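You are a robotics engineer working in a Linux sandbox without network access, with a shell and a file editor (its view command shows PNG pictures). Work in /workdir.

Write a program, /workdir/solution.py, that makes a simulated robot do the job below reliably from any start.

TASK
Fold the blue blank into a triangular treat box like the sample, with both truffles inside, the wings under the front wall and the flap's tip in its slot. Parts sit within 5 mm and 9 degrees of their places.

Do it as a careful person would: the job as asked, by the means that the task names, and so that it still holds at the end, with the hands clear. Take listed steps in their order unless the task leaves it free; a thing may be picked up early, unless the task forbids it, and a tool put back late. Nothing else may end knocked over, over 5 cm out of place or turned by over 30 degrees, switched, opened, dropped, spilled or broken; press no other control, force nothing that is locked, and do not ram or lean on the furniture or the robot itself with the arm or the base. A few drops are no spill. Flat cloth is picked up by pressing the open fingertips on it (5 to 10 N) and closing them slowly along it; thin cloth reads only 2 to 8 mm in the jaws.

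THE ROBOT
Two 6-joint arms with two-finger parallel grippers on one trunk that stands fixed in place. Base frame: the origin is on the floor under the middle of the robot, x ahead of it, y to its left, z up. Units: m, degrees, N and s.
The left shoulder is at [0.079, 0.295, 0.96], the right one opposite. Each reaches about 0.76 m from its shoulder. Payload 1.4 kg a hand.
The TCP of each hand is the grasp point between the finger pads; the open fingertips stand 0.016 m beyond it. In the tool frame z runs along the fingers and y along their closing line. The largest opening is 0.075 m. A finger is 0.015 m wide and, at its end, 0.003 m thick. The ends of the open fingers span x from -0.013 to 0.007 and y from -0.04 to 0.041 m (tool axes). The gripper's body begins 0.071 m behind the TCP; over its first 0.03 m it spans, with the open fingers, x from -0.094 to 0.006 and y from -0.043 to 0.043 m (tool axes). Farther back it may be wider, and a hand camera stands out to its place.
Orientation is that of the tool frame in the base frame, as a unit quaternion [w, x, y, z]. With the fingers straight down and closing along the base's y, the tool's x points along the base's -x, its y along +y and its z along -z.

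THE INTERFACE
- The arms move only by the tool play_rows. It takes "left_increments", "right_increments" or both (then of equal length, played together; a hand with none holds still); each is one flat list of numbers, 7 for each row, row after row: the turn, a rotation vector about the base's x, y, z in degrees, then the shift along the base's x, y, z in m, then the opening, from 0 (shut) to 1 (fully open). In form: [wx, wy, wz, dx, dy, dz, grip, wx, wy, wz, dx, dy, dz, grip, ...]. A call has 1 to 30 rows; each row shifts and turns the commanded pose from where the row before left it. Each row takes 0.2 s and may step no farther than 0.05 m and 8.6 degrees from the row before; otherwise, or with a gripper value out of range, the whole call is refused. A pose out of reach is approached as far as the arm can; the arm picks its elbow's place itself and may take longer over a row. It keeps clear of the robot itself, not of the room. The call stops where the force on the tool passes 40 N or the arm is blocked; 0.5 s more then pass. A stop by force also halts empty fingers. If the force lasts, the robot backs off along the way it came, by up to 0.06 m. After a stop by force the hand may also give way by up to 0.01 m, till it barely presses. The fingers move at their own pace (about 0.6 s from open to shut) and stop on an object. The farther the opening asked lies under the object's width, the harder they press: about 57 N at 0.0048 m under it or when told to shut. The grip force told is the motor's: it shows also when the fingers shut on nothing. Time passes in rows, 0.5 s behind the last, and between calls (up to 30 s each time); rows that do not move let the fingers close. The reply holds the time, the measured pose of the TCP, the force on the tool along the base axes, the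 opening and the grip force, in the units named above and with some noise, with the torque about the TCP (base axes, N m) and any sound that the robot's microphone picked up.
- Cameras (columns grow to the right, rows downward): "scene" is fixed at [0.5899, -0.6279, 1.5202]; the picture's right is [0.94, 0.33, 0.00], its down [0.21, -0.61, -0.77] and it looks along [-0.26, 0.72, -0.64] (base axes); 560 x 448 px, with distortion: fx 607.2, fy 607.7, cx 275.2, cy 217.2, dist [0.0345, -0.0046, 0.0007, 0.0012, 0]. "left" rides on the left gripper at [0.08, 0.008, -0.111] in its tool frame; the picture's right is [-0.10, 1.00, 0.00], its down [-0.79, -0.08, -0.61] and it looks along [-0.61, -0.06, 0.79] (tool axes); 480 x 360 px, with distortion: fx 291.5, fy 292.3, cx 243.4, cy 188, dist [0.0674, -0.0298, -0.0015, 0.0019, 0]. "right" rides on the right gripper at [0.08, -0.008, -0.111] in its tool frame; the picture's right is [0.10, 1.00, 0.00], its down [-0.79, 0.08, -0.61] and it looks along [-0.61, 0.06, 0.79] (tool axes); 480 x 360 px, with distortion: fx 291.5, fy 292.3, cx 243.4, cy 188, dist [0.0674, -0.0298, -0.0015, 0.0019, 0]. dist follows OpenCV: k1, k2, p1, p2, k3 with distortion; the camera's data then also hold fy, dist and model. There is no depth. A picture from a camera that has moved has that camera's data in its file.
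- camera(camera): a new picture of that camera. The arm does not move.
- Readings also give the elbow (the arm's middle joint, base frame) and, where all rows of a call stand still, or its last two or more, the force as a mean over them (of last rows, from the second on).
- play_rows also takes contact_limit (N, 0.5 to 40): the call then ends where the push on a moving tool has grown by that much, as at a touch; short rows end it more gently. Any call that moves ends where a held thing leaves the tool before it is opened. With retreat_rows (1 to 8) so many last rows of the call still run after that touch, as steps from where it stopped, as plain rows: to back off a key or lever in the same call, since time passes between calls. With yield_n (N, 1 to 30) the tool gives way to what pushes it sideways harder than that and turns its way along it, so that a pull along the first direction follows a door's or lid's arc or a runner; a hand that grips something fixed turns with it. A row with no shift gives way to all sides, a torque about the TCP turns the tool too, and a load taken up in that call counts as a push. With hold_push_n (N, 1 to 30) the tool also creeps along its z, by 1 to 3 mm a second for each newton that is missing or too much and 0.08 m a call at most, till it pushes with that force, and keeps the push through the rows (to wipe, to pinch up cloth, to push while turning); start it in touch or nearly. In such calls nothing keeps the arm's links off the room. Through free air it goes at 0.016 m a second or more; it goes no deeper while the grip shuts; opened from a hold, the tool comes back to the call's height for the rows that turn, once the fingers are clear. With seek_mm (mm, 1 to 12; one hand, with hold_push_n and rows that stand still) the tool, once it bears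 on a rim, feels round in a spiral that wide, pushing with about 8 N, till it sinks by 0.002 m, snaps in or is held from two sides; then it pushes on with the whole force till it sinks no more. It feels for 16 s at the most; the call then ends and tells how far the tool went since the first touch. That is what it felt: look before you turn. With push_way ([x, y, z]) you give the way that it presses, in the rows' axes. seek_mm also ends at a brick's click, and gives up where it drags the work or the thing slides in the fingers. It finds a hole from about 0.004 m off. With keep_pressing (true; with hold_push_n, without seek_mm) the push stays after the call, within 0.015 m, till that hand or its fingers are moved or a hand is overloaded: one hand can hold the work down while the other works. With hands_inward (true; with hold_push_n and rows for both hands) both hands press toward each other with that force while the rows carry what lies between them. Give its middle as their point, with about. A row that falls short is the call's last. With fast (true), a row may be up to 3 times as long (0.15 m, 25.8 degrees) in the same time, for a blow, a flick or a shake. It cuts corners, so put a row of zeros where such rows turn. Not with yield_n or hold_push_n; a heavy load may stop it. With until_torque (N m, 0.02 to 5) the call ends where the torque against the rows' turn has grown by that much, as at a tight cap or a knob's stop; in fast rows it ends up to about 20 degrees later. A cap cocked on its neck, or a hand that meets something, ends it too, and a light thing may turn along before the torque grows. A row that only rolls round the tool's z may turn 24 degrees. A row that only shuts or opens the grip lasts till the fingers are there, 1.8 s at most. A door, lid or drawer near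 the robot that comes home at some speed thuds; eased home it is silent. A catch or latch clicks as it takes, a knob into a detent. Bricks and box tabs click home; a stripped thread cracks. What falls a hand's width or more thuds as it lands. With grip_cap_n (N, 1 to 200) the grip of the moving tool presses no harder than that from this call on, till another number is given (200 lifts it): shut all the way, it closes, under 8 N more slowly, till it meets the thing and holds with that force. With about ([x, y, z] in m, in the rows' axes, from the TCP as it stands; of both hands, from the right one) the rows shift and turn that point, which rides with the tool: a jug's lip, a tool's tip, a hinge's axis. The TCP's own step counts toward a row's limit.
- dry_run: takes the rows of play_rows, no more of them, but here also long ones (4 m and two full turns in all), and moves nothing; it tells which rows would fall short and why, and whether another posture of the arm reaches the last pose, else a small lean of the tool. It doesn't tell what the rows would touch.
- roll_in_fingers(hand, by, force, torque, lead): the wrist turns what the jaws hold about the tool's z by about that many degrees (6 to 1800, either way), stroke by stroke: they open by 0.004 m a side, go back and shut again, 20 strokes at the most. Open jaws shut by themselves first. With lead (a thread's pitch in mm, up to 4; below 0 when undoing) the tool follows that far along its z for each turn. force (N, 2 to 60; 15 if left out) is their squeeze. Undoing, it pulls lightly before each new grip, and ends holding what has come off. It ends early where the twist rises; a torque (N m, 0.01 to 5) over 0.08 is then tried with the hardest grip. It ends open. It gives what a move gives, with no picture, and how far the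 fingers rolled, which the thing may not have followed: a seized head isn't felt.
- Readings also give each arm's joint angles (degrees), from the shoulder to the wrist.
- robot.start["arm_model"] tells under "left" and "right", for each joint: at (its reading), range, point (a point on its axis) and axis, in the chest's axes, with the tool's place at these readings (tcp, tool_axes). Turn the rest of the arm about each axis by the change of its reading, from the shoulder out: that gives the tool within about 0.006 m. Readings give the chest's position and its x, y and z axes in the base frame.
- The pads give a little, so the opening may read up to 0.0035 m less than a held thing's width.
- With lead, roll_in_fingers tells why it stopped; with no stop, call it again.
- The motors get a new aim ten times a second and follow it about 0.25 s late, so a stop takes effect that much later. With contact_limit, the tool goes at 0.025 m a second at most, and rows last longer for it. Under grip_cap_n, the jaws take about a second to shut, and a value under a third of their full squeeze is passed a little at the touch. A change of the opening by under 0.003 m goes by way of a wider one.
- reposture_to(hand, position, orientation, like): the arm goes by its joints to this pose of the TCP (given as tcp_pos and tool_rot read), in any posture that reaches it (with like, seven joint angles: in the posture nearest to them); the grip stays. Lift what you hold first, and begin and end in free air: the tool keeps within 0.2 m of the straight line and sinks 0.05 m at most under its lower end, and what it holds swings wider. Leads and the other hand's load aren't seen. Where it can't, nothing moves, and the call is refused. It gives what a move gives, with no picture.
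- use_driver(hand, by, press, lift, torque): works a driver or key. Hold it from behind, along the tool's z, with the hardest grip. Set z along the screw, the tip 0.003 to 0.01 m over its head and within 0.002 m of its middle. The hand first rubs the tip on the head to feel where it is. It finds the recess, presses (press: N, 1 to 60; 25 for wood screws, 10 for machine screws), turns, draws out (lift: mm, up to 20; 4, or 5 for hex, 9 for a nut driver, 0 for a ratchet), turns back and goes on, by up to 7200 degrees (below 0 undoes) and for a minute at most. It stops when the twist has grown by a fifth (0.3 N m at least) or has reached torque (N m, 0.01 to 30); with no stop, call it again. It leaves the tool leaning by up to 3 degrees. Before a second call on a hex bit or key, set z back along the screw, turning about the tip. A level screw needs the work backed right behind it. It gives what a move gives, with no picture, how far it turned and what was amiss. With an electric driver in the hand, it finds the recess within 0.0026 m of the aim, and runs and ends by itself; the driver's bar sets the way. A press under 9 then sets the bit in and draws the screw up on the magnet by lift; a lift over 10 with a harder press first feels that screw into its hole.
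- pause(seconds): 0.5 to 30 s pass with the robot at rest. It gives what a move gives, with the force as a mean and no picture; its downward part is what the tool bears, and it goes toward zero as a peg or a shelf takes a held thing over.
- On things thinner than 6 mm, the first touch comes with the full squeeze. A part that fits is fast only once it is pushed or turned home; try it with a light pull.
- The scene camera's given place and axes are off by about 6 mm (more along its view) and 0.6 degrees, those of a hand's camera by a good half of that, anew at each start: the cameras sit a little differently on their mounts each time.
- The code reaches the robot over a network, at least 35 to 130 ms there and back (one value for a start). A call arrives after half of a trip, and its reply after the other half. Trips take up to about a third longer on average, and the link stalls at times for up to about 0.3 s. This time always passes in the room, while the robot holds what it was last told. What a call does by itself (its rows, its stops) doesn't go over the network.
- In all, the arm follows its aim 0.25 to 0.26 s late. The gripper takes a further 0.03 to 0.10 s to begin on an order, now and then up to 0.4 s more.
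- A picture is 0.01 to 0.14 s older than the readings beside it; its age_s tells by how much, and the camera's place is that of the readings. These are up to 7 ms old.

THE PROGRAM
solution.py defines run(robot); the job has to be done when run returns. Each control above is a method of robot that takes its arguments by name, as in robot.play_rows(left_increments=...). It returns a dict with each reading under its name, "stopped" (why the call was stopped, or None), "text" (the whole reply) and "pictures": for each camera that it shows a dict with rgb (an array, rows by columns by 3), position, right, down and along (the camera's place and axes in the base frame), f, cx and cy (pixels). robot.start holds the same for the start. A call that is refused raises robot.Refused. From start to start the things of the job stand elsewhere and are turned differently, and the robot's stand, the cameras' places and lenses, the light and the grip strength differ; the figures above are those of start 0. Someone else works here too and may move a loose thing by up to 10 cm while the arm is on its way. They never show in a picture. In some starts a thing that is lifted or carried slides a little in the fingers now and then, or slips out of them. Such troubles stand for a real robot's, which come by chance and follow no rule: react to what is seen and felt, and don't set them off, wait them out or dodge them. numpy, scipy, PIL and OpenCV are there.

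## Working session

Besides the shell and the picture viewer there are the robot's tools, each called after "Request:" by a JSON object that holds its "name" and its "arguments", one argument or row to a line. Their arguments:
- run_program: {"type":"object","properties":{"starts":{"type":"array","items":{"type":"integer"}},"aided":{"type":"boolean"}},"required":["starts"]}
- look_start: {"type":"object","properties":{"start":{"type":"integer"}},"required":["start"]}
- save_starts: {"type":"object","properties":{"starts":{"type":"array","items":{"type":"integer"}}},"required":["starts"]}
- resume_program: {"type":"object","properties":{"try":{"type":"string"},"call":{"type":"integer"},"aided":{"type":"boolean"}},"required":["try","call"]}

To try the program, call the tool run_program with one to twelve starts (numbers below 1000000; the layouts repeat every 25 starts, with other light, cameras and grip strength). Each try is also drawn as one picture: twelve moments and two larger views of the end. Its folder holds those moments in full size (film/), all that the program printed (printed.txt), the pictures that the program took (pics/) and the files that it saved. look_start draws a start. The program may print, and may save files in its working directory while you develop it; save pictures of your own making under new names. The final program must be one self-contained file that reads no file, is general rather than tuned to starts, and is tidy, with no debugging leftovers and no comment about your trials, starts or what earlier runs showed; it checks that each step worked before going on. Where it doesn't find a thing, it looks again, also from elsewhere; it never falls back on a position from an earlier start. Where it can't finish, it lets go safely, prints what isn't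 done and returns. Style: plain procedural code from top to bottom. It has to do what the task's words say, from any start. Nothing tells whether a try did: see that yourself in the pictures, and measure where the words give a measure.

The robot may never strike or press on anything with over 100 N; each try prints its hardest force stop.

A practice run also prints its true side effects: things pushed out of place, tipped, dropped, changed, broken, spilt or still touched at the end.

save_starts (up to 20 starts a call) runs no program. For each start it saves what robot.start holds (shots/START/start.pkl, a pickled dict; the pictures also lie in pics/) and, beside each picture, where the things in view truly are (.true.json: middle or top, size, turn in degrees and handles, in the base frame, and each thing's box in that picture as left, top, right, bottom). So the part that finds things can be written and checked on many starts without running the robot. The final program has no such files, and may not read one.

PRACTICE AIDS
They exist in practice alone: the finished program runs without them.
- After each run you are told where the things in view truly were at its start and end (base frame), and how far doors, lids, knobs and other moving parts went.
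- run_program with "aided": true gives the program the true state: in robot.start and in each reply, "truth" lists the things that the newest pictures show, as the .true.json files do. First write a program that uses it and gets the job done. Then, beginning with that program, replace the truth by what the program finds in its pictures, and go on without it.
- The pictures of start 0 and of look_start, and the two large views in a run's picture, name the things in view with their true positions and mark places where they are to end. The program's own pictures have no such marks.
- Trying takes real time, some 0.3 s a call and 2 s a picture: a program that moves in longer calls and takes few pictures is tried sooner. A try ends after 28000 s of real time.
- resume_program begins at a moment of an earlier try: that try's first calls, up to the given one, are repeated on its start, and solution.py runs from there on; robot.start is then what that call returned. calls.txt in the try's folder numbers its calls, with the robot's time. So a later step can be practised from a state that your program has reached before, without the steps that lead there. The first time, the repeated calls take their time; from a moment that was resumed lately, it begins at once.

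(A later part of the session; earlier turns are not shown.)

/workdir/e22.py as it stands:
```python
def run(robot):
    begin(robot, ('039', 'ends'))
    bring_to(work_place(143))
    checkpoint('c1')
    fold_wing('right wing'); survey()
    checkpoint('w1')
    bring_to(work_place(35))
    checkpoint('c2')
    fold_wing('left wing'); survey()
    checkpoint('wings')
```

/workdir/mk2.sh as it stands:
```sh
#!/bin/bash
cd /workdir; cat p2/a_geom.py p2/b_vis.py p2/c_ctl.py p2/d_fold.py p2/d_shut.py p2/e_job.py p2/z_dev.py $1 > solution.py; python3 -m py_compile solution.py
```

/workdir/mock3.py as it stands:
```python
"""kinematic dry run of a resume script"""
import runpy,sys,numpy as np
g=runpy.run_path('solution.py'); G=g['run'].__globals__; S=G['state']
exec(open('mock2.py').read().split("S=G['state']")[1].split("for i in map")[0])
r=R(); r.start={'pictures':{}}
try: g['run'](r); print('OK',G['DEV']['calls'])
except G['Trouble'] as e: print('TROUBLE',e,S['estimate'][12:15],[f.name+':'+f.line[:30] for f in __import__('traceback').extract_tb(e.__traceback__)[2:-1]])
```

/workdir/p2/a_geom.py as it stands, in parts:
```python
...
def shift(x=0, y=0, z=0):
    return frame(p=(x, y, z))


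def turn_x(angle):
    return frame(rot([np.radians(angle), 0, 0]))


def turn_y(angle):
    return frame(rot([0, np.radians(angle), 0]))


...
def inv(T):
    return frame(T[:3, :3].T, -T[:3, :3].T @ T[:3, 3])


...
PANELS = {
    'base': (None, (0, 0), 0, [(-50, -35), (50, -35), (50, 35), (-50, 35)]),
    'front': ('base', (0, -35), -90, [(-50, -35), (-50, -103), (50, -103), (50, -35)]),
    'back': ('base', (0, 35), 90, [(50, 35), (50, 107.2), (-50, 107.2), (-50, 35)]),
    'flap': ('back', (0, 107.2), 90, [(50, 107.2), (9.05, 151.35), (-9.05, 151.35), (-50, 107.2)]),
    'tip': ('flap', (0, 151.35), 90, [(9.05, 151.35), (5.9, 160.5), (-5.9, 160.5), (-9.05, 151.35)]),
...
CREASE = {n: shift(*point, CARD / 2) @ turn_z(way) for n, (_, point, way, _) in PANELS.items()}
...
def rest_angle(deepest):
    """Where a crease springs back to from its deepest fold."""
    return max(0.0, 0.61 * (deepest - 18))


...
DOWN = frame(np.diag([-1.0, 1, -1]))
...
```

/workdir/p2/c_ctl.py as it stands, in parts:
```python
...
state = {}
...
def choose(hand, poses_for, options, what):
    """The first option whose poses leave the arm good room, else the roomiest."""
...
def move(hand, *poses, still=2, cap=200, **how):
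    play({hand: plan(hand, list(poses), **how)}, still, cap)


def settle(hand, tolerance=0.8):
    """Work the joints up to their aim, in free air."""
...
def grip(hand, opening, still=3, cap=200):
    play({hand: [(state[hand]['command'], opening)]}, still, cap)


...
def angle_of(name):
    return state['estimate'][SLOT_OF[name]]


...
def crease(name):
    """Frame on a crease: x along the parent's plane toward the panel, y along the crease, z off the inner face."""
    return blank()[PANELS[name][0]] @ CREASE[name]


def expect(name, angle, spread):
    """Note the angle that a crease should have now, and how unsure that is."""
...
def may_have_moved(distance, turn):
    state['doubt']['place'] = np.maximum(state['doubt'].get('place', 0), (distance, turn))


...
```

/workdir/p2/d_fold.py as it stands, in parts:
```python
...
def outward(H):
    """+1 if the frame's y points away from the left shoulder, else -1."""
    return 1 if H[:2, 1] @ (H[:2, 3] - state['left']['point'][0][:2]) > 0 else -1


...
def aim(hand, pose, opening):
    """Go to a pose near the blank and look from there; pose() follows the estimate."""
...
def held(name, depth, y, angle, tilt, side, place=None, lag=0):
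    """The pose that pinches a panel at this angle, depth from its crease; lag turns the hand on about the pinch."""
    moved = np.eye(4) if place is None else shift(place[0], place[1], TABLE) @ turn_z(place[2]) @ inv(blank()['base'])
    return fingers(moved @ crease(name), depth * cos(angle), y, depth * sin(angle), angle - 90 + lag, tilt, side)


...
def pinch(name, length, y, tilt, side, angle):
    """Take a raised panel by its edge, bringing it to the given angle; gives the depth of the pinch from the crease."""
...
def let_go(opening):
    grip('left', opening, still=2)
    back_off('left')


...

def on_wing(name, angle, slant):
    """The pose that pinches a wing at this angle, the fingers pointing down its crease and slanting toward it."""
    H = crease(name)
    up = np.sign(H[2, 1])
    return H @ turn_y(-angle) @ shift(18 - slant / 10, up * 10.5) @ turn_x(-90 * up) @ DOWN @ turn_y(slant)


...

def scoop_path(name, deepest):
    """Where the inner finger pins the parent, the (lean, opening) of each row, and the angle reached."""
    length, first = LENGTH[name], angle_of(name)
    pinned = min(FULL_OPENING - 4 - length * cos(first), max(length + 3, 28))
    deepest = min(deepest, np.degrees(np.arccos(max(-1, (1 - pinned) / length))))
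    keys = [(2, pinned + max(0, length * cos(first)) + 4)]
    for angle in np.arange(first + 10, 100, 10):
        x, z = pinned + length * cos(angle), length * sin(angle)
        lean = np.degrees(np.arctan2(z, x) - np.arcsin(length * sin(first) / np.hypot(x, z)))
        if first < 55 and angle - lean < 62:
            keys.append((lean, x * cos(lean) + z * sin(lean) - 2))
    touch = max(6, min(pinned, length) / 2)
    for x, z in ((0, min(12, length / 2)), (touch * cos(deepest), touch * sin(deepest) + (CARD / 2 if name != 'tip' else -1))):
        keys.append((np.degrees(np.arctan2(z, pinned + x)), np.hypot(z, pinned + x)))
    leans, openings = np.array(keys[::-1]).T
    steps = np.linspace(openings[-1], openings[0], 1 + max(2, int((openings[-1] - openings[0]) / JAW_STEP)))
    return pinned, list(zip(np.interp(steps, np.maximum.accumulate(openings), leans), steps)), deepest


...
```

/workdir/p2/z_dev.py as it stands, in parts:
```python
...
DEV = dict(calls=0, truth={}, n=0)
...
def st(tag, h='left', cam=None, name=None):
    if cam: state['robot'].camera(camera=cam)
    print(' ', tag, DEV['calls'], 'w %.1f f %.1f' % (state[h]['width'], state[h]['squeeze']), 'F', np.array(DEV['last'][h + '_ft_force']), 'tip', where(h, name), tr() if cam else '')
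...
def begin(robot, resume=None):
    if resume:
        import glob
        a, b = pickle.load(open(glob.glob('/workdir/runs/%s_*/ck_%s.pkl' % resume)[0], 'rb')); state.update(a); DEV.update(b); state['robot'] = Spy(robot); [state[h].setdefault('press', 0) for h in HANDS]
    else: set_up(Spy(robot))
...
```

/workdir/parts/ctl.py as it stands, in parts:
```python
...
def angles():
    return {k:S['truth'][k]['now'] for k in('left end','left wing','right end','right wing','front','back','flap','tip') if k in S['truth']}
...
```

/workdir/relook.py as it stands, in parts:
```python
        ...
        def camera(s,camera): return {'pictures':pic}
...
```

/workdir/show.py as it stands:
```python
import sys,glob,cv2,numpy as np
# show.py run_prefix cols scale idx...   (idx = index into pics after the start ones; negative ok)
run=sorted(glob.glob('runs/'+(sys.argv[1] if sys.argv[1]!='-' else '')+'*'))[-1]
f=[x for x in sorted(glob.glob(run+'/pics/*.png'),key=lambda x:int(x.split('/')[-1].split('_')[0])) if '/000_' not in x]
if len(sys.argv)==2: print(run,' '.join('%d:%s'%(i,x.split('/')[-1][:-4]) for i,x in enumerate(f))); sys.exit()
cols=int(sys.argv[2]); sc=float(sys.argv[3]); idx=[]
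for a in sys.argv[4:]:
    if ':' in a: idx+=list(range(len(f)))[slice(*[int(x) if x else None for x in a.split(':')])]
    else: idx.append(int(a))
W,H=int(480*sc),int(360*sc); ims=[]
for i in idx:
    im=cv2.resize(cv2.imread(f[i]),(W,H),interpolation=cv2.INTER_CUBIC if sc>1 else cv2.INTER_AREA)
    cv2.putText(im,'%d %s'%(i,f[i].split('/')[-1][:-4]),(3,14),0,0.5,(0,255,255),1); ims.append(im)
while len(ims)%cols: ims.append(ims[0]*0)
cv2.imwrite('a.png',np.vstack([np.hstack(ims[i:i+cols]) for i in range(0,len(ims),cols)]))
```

Request:
{"name": "resume_program", "arguments": {
  "try": "runs/039_start3",
  "call": 133,
  "aided": true
}}

```text
start 3: the program ran to its end; ended at 327 s after 60 calls; force stops 0; side effects: none; picture: runs/064_start3/film.png
truly, at the start (base frame, m): blue box blank middle [0.49, 0.089, 0.751], turned 5.0 degrees; gold truffle middle [0.424, -0.15, 0.764], turned -84.0 degrees; gold truffle middle [0.43, -0.208, 0.764], turned -84.0 degrees; ruler middle [0.42, -0.58, 0.751], turned -10.0 degrees; finished sample box middle [0.481, 0.365, 0.782], turned -120.0 degrees; blue box blank tip middle [0.476, 0.244, 0.751], turned to 0.0 degrees (shut 90.0, open 0.0); kitchen scale tare button middle [0.604, -0.615, 0.769], slid to -0.0 (shut 0.0, open 0.002); blue box blank flap middle [0.479, 0.213, 0.751], turned to 0.0 degrees (shut 120.0, open 0.0); long blue card offcut middle [0.611, 0.371, 0.75], its own corners [[0.585, 0.423, 0.75], [0.61, 0.332, 0.75], [0.636, 0.356, 0.75], [0.636, 0.356, 0.75]], 100% lying open; blue box blank back middle [0.484, 0.16, 0.751], turned to 0.0 degrees (shut 120.0, open 0.0); kitchen scale middle [0.69, -0.56, 0.759], turned -90.0 degrees; blue box blank left end middle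 [0.421, 0.083, 0.751], turned to 0.0 degrees (shut 90.0, open 0.0); truffle dish middle [0.427, -0.179, 0.754], turned -84.0 degrees
truly, at the end (base frame, m): blue box blank middle [0.489, 0.088, 0.751], turned 18.0 degrees; gold truffle middle [0.424, -0.15, 0.764], turned -84.0 degrees; gold truffle middle [0.43, -0.208, 0.764], turned -84.0 degrees; blue box blank left wing middle [0.459, 0.057, 0.779], turned to 69.4 degrees (shut 90.0, open 0.0); blue box blank right wing middle [0.533, 0.082, 0.779], turned to 71.7 degrees (shut 90.0, open 0.0); blue box blank left end middle [0.443, 0.074, 0.77], turned to 93.1 degrees (shut 90.0, open 0.0); blue box blank right end middle [0.536, 0.104, 0.77], turned to 91.3 degrees (shut 90.0, open 0.0); blue box blank front middle [0.511, 0.023, 0.751], turned to 1.2 degrees (shut 120.0, open 0.0); blue box blank back middle [0.467, 0.156, 0.751], turned to 0.2 degrees (shut 120.0, open 0.0); blue box blank flap middle [0.451, 0.206, 0.751], turned to -0.0 degrees (shut 120.0, open 0.0); blue box blank tip middle [0.441, 0.236, 0.751], turned to -0.0 degrees (shut 90.0, open 0.0); base of the mint box middle [0.673, 0.093, 0.774], turned to -0.0 degrees (shut 0.0, open 19.0); front of the mint box middle [0.696, 0.071, 0.78], turned to -0.0 degrees (shut 0.0, open 19.0); right front gusset of the mint box middle [0.697, 0.045, 0.767], turned to 0.0 degrees (shut 0.0, open -90.0); right back gusset of the mint box middle [0.693, 0.048, 0.75], turned to -0.1 degrees (shut 0.0, open 90.0); lid flap of the mint box middle [0.709, 0.066, 0.77], turned to -0.0 degrees (shut 0.0, open 130.0)
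truly, parts that move: blue box blank tip turns from 90 (shut) to 0 (open) degrees: 0 at the start, 0 to 0 on the way, -0 at the end; kitchen scale tare button slides from 0 (shut) to 2 (open) mm: -0 at the start, -0 to -0 on the way, -0 at the end; blue box blank flap turns from 120 (shut) to 0 (open) degrees: 0 at the start, 0 to 0 on the way, -0 at the end; blue box blank back turns from 120 (shut) to 0 (open) degrees: 0 at the start, 0 to 0.5 on the way, 0.2 at the end; blue box blank left end turns from 90 (shut) to 0 (open) degrees: 0 at the start, 0 to 167.4 on the way, 93.1 at the end; blue box blank right end turns from 90 (shut) to 0 (open) degrees: 0 at the start, 0 to 166.2 on the way, 91.3 at the end; blue box blank right wing turns from 90 (shut) to 0 (open) degrees: 0 at the start, -3.6 to 127.3 on the way, 71.7 at the end; blue box blank front turns from 120 (shut) to 0 (open) degrees: 0 at the start, 0 to 1.5 on the way, 1.2 at the end
Ll 135 True 97/100 b2.3  j [0.1 0.5 0.3] [502  81  52] T 500 74 52 Rend=92 Lend=93 
  around 139 w 14.4 f 0.1 F [-4.7  3.3  1.4] tip [ -2.6 -10.9  32.4] T 500 74 52 
  pinched 141 w 0.4 f 51.2 F [-1.2  1.7  1.4] tip [ -2.4 -10.3  32.5] T 499 72 51 
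Ll 146 True 125/127 b1.7  j [-4.4 -2.1  0.6] [489  99 118] T 486 89 117  
CHECKPOINT c1 146
Ll 148 True 117/120 b2.0  j [-0.1  2.5 -0.7] [488 100 117] T 486 89 117  
  around (156, 10) 151 w 15.6 f 0.0 F [-3.5  0.9  1.9] tip [17.  10.7 -0.4] T 486 89 117 
  rolled 156 155 w 1.6 f 51.0 F [ 3.7 -3.   4.6] tip [-14.4  10.3  14.3] T 484 90 109 Rwing=127
Ll 161 True 135/137 b1.8  j [-4.  -5.2 -0.8] [482 101 113] T 481 91 112 Rwing=72 ERR Rwing+12
CHECKPOINT w1 161
Ll 163 True 87/87 b1.3  j [ 1.6 -0.5 -0.4] [482 101 113] T 481 91 112  
  around 169 w 14.2 f 0.1 F [ 6.4 -4.4 -1.4] tip [ -4.7 -13.9  26.5] T 481 91 112 
  pinched 171 w 0.4 f 50.7 F [ 2.3 -2.1 -1.7] tip [ -3.4 -12.   29.7] T 483 91 112 t2 
Ll 176 True 117/119 b1.5  j [1.2 4.4 1.4] [492  91  10] T 493 81 9  
CHECKPOINT c2 176
Ll 178 True 88/88 b1.9  j [ 0.1 -0.3 -0.3] [493  92  10] T 493 81 9  
  around (156, 10) 183 w 16.0 f 0.0 F [ 7.2 -2.6 -0.3] tip [ 15.8 -10.2  -0.2] T 493 81 9 
  rolled 156 187 w 1.8 f 50.9 F [ 3.3 -1.8  4.9] tip [-15.   -8.8  16. ] T 488 91 26 t1 Lwing=123
Ll 193 True 103/106 b2.0  j [ 1.4 -6.1 -1.5] [490  98  19] T 489 88 18 Lwing=69 ERR Lwing+15
CHECKPOINT wings 193
```

```bash
cd /workdir && python show.py 064 && python show.py 064 2 1.3 5 6 13 14
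```

```text
runs/064_start3 0:162_left 1:164_left 2:169_left 3:171_left 4:176_left 5:179_left 6:182_left 7:187_left 8:193_left 9:196_left 10:202_left 11:204_left 12:210_left 13:212_left 14:218_left 15:222_left 16:229_left
```

View /workdir/a.png

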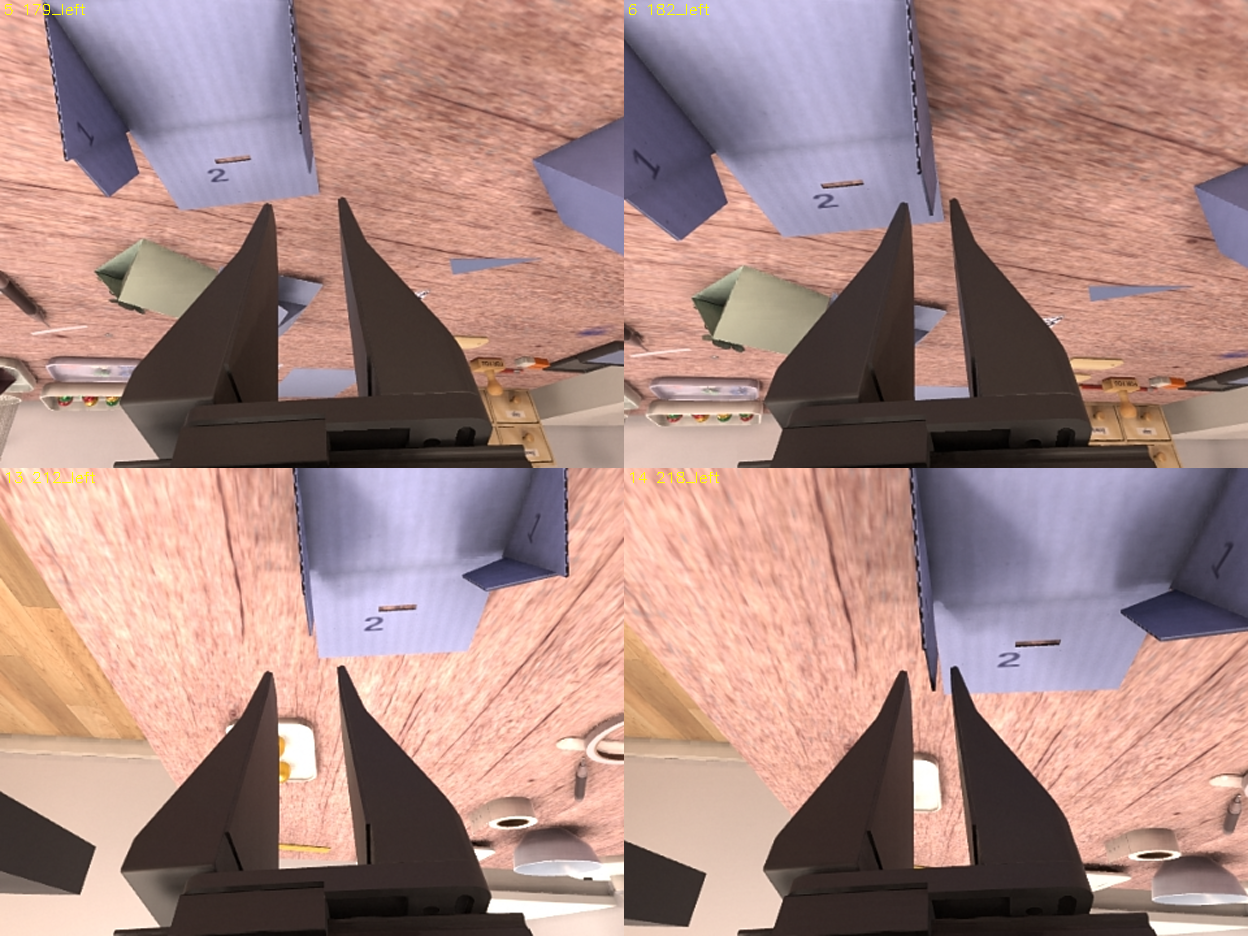

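```bash
cd /workdir && python show.py 064 2 1.3 7 15
```

```text
(no output)
```

View /workdir/a.png

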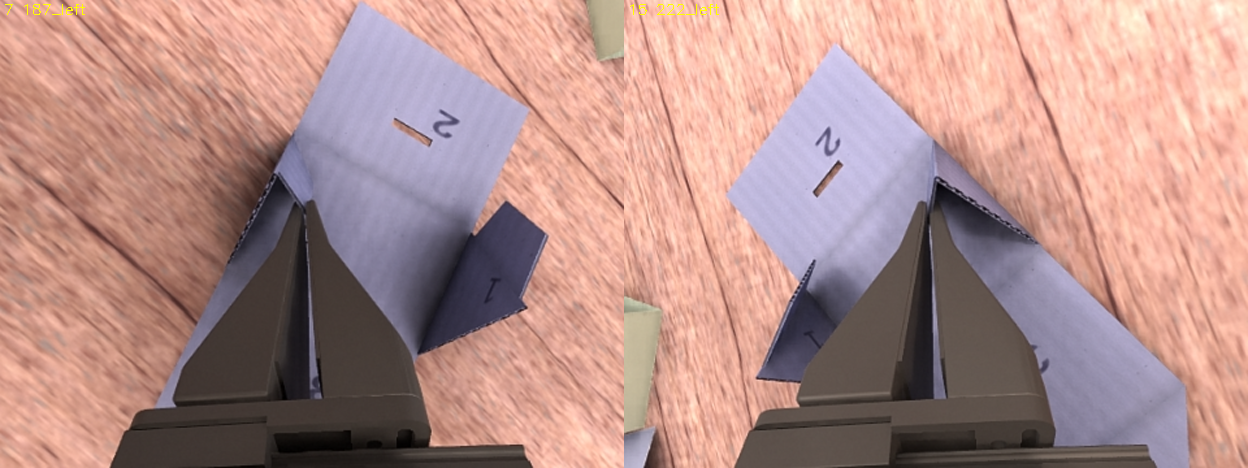

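```bash
cd /workdir
cat > e23.py <<'E'
def run(robot):
    begin(robot, ('039', 'ends'))
    name = 'left end'
    side, tilt = outward(crease(name)), 16
    depth = pinch(name, 58.4, 0, tilt, side, angle_of(name))
    def true(tag):
        robot.camera(camera='left') if False else state['robot'].camera(camera='left')
        T = DEV['truth']; print('  ', tag, 'end %.1f' % T[name]['now'], 'tilt %.1f' % T['blue box blank']['tilt'], end=' |')
        return T[name]['now']
    now = angle_of(name)
    for goal in (84, 104, 116, 74, 104, 116, 60, 116, 135, 150):
        move('left', *[held(name, depth, 0, a, tilt, side) for a in np.linspace(now, goal, 6)], press=5, turn=8, still=2)
        true('goal %d' % goal)
        back = 88 if goal > 90 else max(goal, 80)
        move('left', *[held(name, depth, 0, a, tilt, side) for a in np.linspace(goal, back, 5)], turn=8, still=0)
        grip('left', 26, still=3)
        now = true('free'); print()
        move('left', held(name, depth, 0, now, tilt, side), still=1)
        grip('left', 0)
E
./mk2.sh e23.py
```

```text
(no output)
```

Request:
{"name": "resume_program", "arguments": {
  "try": "runs/039_start3",
  "call": 133,
  "aided": true
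}}

```text
start 3: the program crashed; ended at 312 s after 71 calls; force stops 0; side effects: wedge left end is still touched; wedge left wing is still touched; picture: runs/065_start3/film.png
truly, at the start (base frame, m): blue box blank middle [0.49, 0.089, 0.751], turned 5.0 degrees; gold truffle middle [0.424, -0.15, 0.764], turned -84.0 degrees; gold truffle middle [0.43, -0.208, 0.764], turned -84.0 degrees; ruler middle [0.42, -0.58, 0.751], turned -10.0 degrees; finished sample box middle [0.481, 0.365, 0.782], turned -120.0 degrees; blue box blank tip middle [0.476, 0.244, 0.751], turned to 0.0 degrees (shut 90.0, open 0.0); kitchen scale tare button middle [0.604, -0.615, 0.769], slid to -0.0 (shut 0.0, open 0.002); blue box blank flap middle [0.479, 0.213, 0.751], turned to 0.0 degrees (shut 120.0, open 0.0); long blue card offcut middle [0.611, 0.371, 0.75], its own corners [[0.585, 0.423, 0.75], [0.61, 0.332, 0.75], [0.636, 0.356, 0.75], [0.636, 0.356, 0.75]], 100% lying open; blue box blank back middle [0.484, 0.16, 0.751], turned to 0.0 degrees (shut 120.0, open 0.0); kitchen scale middle [0.69, -0.56, 0.759], turned -90.0 degrees; blue box blank left end middle [0.421, 0.083, 0.751], turned to 0.0 degrees (shut 90.0, open 0.0); truffle dish middle [0.427, -0.179, 0.754], turned -84.0 degrees
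truly, at the end (base frame, m): blue box blank middle [0.499, 0.072, 0.751], turned 51.0 degrees; gold truffle middle [0.424, -0.15, 0.764], turned -84.0 degrees; gold truffle middle [0.43, -0.208, 0.764], turned -84.0 degrees; blue box blank left wing middle [0.488, 0.016, 0.783], turned to 0.0 degrees (shut 90.0, open 0.0); blue box blank left end middle [0.467, 0.033, 0.77], turned to 87.3 degrees (shut 90.0, open 0.0); blue box blank front middle [0.553, 0.029, 0.752], turned to 1.1 degrees (shut 120.0, open 0.0); blue box blank back middle [0.444, 0.117, 0.751], turned to 0.4 degrees (shut 120.0, open 0.0); blue box blank right wing middle [0.551, 0.094, 0.783], turned to -0.9 degrees (shut 90.0, open 0.0); blue box blank right end middle [0.53, 0.111, 0.77], turned to 91.4 degrees (shut 90.0, open 0.0); blue box blank flap middle [0.403, 0.15, 0.752], turned to -0.0 degrees (shut 120.0, open 0.0); blue box blank tip middle [0.378, 0.17, 0.752], turned to -0.0 degrees (shut 90.0, open 0.0); right side of the mint box middle [0.677, 0.058, 0.766], turned to 0.0 degrees (shut 0.0, open 19.0); base of the mint box middle [0.673, 0.093, 0.774], turned to -0.0 degrees (shut 0.0, open 19.0); truffle dish middle [0.427, -0.179, 0.754], turned -84.0 degrees; right back gusset of the mint box middle [0.693, 0.048, 0.75], turned to -0.1 degrees (shut 0.0, open 90.0); front of the mint box middle [0.696, 0.071, 0.78], turned to -0.0 degrees (shut 0.0, open 19.0)
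truly, parts that move: blue box blank tip turns from 90 (shut) to 0 (open) degrees: 0 at the start, 0 to 0 on the way, -0 at the end; kitchen scale tare button slides from 0 (shut) to 2 (open) mm: -0 at the start, -0 to -0 on the way, -0 at the end; blue box blank flap turns from 120 (shut) to 0 (open) degrees: 0 at the start, 0 to 0 on the way, -0 at the end; blue box blank back turns from 120 (shut) to 0 (open) degrees: 0 at the start, 0 to 0.5 on the way, 0.4 at the end; blue box blank left end turns from 90 (shut) to 0 (open) degrees: 0 at the start, 0 to 135.6 on the way, 87.3 at the end; blue box blank right wing turns from 90 (shut) to 0 (open) degrees: -1 at the start, -1 to -0.9 on the way, -0.9 at the end; blue box blank left wing turns from 90 (shut) to 0 (open) degrees: 0.1 at the start, -1 to 0.2 on the way, 0 at the end; blue box blank right end turns from 90 (shut) to 0 (open) degrees: 92 at the start, 91.4 to 92 on the way, 91.4 at the end
Ll 135 True 100/103 b1.8  j [ 0.3  0.2 -0.4] [502  81  53] T 500 74 52 Rend=92 Lend=93 
  around 139 w 14.4 f 0.0 F [-0.8  1.1 -2.9] tip [-2.6 -0.2 43.1] T 500 74 52 
  pinched 141 w 0.6 f 50.8 F [ 1.3 -0.4  0.7] tip [-3.5 -0.4 43.5] T 500 73 51 
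   goal 84 end 83.4 tilt 0.0 |   free end 83.3 tilt 0.0 |
   goal 104 end 103.7 tilt 0.0 |   free end 88.5 tilt 0.0 |
   goal 116 end 116.4 tilt 0.0 |   free end 88.0 tilt 0.0 |
   goal 74 end 73.8 tilt 0.0 |   free end 79.5 tilt 0.0 |
   goal 104 end 104.1 tilt 0.0 |   free end 88.3 tilt 0.0 |
   goal 116 end 116.1 tilt 0.0 |   free end 87.8 tilt 0.0 |
   goal 60 end 69.7 tilt 10.0 |   free end 79.6 tilt 0.0 |
   goal 116 end 115.7 tilt 0.0 |   free end 88.2 tilt 0.0 |
   goal 135 end 135.6 tilt 0.0 |   free end 87.7 tilt 0.0 |
Traceback (most recent call last):
  File "solution.py", line 1285, in run
    move('left', *[held(name, depth, 0, a, tilt, side) for a in np.linspace(now, goal, 6)], press=5, turn=8, still=2)
    ~~~~^^^^^^^^^^^^^^^^^^^^^^^^^^^^^^^^^^^^^^^^^^^^^^^^^^^^^^^^^^^^^^^^^^^^^^^^^^^^^^^^^^^^^^^^^^^^^^^^^^^^^^^^^^^^^
  File "solution.py", line 490, in move
    play({hand: plan(hand, list(poses), **how)}, still, cap)
                ~~~~^^^^^^^^^^^^^^^^^^^^^^^^^^
  File "solution.py", line 479, in plan
    raise Trouble('a pose is out of the %s arm\'s reach' % hand)
<run_path>.Trouble: a pose is out of the left arm's reach
```

```bash
cd /workdir
python - <<'E'
s=open('p2/d_fold.py').read()
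a=s.index('def on_wing('); b=s.index('def scoop_path(')
s=s[:a]+'''def on_wing(name, angle, end_angle):
    """The pose that pinches a wing, the fingers pointing down its crease, with the wing and its end at these angles."""
    end = PANELS[name][0]
    H = crease(end) @ turn_y(-end_angle) @ inv(CREASE[end]) @ CREASE[name]
    up = np.sign(H[2, 1])
    return H @ turn_y(-angle) @ shift(16, up * 9) @ turn_x(-90 * up) @ DOWN @ turn_y(6)


def fold_wing(name):
    """Pinch the wing of a standing end and roll it inward, pressing the blank on the table so that it stays.

    The end leans outward meanwhile, or the wing's corner would meet the base."""
    end = PANELS[name][0]

    def poses(deepest):
        first, rest = angle_of(name), rest_angle(deepest)
        keys = np.array([(first, angle_of(end)), (max(first, 50), angle_of(end)), (125, 73), (deepest, 73), (125, 75), (rest + 4, 100)])
        return [on_wing(name, *keys[0]) @ shift(z=-22), on_wing(name, *keys[0])] + [
            on_wing(name, *key) for a, b in zip(keys, keys[1:]) for key in np.linspace(a, b, 2 + int(np.linalg.norm(b - a) / 8))[1:]]
    deepest = choose('left', poses, (158, 152, 146, 140), 'the ' + name)
    aim('left', lambda: poses(deepest)[0] @ shift(z=-23), 24)
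    path = poses(deepest)
    move('left', *path[:2], opening=16, step=10)
    settle('left', 1.5)
    st('around %s' % (deepest,), cam='left', name=name)
    grip('left', 0)
    k = int(np.argmin([np.abs(p - on_wing(name, deepest, 73)).max() for p in path]))
    move('left', *path[1:k + 1], press=8, turn=8.4, still=2)
    st('rolled %d' % deepest, cam='left', name=name)
    move('left', *path[k + 1:], press=8, turn=8.4, still=0)
    move('left', path[-1], still=1)
    st('back', cam='left', name=name)
    let_go(14)
    expect(name, rest_angle(deepest) - 4, 8)
    state['doubt'][end] = 5
    may_have_moved(15, 10)


'''+s[b:]
open('p2/d_fold.py','w').write(s)
E
./mk2.sh e22.py && python mock3.py
```

```text
blank's n:(6,100,25,'leftend',-11,1) a view:8 right win:158 a view:8 blank's n:(6,100,25,'leftend',-11,1) a view:8 left wing:158 a view:8 OK 165
```

Request:
{"name": "resume_program", "arguments": {
  "try": "runs/039_start3",
  "call": 133,
  "aided": true
}}

```text
start 3: the program ran to its end; ended at 317 s after 59 calls; force stops 0; side effects: none; picture: runs/066_start3/film.png
truly, at the start (base frame, m): blue box blank middle [0.49, 0.089, 0.751], turned 5.0 degrees; gold truffle middle [0.424, -0.15, 0.764], turned -84.0 degrees; gold truffle middle [0.43, -0.208, 0.764], turned -84.0 degrees; ruler middle [0.42, -0.58, 0.751], turned -10.0 degrees; finished sample box middle [0.481, 0.365, 0.782], turned -120.0 degrees; blue box blank tip middle [0.476, 0.244, 0.751], turned to 0.0 degrees (shut 90.0, open 0.0); kitchen scale tare button middle [0.604, -0.615, 0.769], slid to -0.0 (shut 0.0, open 0.002); blue box blank flap middle [0.479, 0.213, 0.751], turned to 0.0 degrees (shut 120.0, open 0.0); long blue card offcut middle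 [0.611, 0.371, 0.75], its own corners [[0.585, 0.423, 0.75], [0.61, 0.332, 0.75], [0.636, 0.356, 0.75], [0.636, 0.356, 0.75]], 100% lying open; blue box blank back middle [0.484, 0.16, 0.751], turned to 0.0 degrees (shut 120.0, open 0.0); kitchen scale middle [0.69, -0.56, 0.759], turned -90.0 degrees; blue box blank left end middle [0.421, 0.083, 0.751], turned to 0.0 degrees (shut 90.0, open 0.0); truffle dish middle [0.427, -0.179, 0.754], turned -84.0 degrees
truly, at the end (base frame, m): blue box blank middle [0.493, 0.076, 0.751], turned 4.0 degrees; gold truffle middle [0.424, -0.15, 0.764], turned -84.0 degrees; gold truffle middle [0.43, -0.208, 0.764], turned -84.0 degrees; blue box blank left wing middle [0.457, 0.056, 0.778], turned to 83.7 degrees (shut 90.0, open 0.0); blue box blank left end middle [0.445, 0.073, 0.77], turned to 93.7 degrees (shut 90.0, open 0.0); blue box blank right wing middle [0.533, 0.061, 0.778], turned to 80.5 degrees (shut 90.0, open 0.0); blue box blank right end middle [0.542, 0.08, 0.77], turned to 92.0 degrees (shut 90.0, open 0.0); blue box blank back middle [0.488, 0.147, 0.751], turned to 0.8 degrees (shut 120.0, open 0.0); blue box blank front middle [0.498, 0.008, 0.751], turned to 1.0 degrees (shut 120.0, open 0.0); blue box blank flap middle [0.484, 0.2, 0.752], turned to -0.0 degrees (shut 120.0, open 0.0); blue box blank tip middle [0.482, 0.231, 0.752], turned to -0.0 degrees (shut 90.0, open 0.0); base of the mint box middle [0.673, 0.093, 0.774], turned to -0.0 degrees (shut 0.0, open 19.0); front of the mint box middle [0.696, 0.071, 0.78], turned to -0.0 degrees (shut 0.0, open 19.0); right front gusset of the mint box middle [0.697, 0.045, 0.767], turned to 0.0 degrees (shut 0.0, open -90.0); right back gusset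 of the mint box middle [0.693, 0.048, 0.75], turned to -0.1 degrees (shut 0.0, open 90.0); lid flap of the mint box middle [0.709, 0.066, 0.77], turned to -0.0 degrees (shut 0.0, open 130.0)
truly, parts that move: blue box blank tip turns from 90 (shut) to 0 (open) degrees: 0 at the start, 0 to 0 on the way, -0 at the end; kitchen scale tare button slides from 0 (shut) to 2 (open) mm: -0 at the start, -0 to -0 on the way, -0 at the end; blue box blank flap turns from 120 (shut) to 0 (open) degrees: 0 at the start, 0 to 0 on the way, -0 at the end; blue box blank back turns from 120 (shut) to 0 (open) degrees: 0 at the start, 0 to 0.9 on the way, 0.8 at the end; blue box blank left end turns from 90 (shut) to 0 (open) degrees: 0 at the start, 0 to 99.2 on the way, 93.7 at the end; blue box blank right wing turns from 90 (shut) to 0 (open) degrees: -1 at the start, -1 to 152.1 on the way, 80.5 at the end; blue box blank left wing turns from 90 (shut) to 0 (open) degrees: 0.1 at the start, -2 to 156.7 on the way, 83.7 at the end; blue box blank right end turns from 90 (shut) to 0 (open) degrees: 92 at the start, 74.8 to 102.5 on the way, 92 at the end
Ll 135 True 97/102 b2.3  j [0.2 0.5 0.4] [502  81  53] T 500 74 52 Rend=92 Lend=93 
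  around 139 w 14.4 f 0.0 F [ 1.5 -0.4  0.9] tip [ -1.9 -11.3  31.7] T 500 74 52 
  pinched 141 w 0.4 f 51.3 F [-4.4  2.3  1.4] tip [ -3.1 -11.5  31.6] T 500 74 51 
Ll 146 True 138/141 b1.7  j [-4.8 -1.1  0.6] [489 100 117] T 487 89 116  
CHECKPOINT c1 146
Ll 148 True 122/123 b2.0  j [-0.1  2.4 -0.7] [489 101 116] T 487 89 116  
  around 158 152 w 15.6 f 0.0 F [ 0.6 -1.  -1.8] tip [15.   8.9  0.4] T 487 89 116 
  rolled 158 155 w 0.4 f 51.4 F [ 1.9 -1.6  5.1] tip [-19.6   9.2  -9.6] T 481 97 114 front=1 Rend=75 Rwing=152
  back 158 w 0.2 f 51.0 F [ 0.  -0.2  0. ] tip [-0.6  7.3 19.2] T 485 93 113 Rend=102 Rwing=87
Ll 162 True 126/128 b1.9  j [-3.  -2.1 -0.6] [486 102 114] T 485 93 113 Rend=92 Rwing=81 
CHECKPOINT w1 162
Ll 164 True 73/75 b1.3  j [ 1.6 -0.7 -0.3] [486 102 114] T 485 93 113  
  around 167 w 13.8 f 0.1 F [-7.2  3.8  0.1] tip [ -1.3 -11.4  31.6] T 485 93 113 
  pinched 169 w 0.4 f 51.0 F [-0.9  0.3  0.2] tip [ -1.4 -11.2  32.3] T 486 89 113 
Ll 174 True 126/126 b1.6  j [2.2 3.  1. ] [491  92  10] T 492 82 9  
CHECKPOINT c2 174
Ll 176 True 81/81 b1.9  j [-0.6 -0.  -0.2] [493  92   9] T 492 82 9  
  around 158 182 w 15.6 f 0.0 F [-5.   2.  -0.4] tip [ 19.3 -10.9   4. ] T 492 82 9 
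  rolled 158 185 w 0.4 f 51.4 F [2.1 0.6 4.8] tip [-22.8  -9.   -3.1] T 493 82 7 Lend=70 Lwing=157
  back 188 w 0.2 f 51.1 F [-0.9  0.   1.6] tip [ 0.5 -7.9 21.4] T 493 76 4 t1 Lend=98 Lwing=94
Ll 192 True 119/120 b2.1  j [-1.4  4.8 -1.2] [493  87   4] T 493 76 4 Lend=94 Lwing=84 
CHECKPOINT wings 192
```

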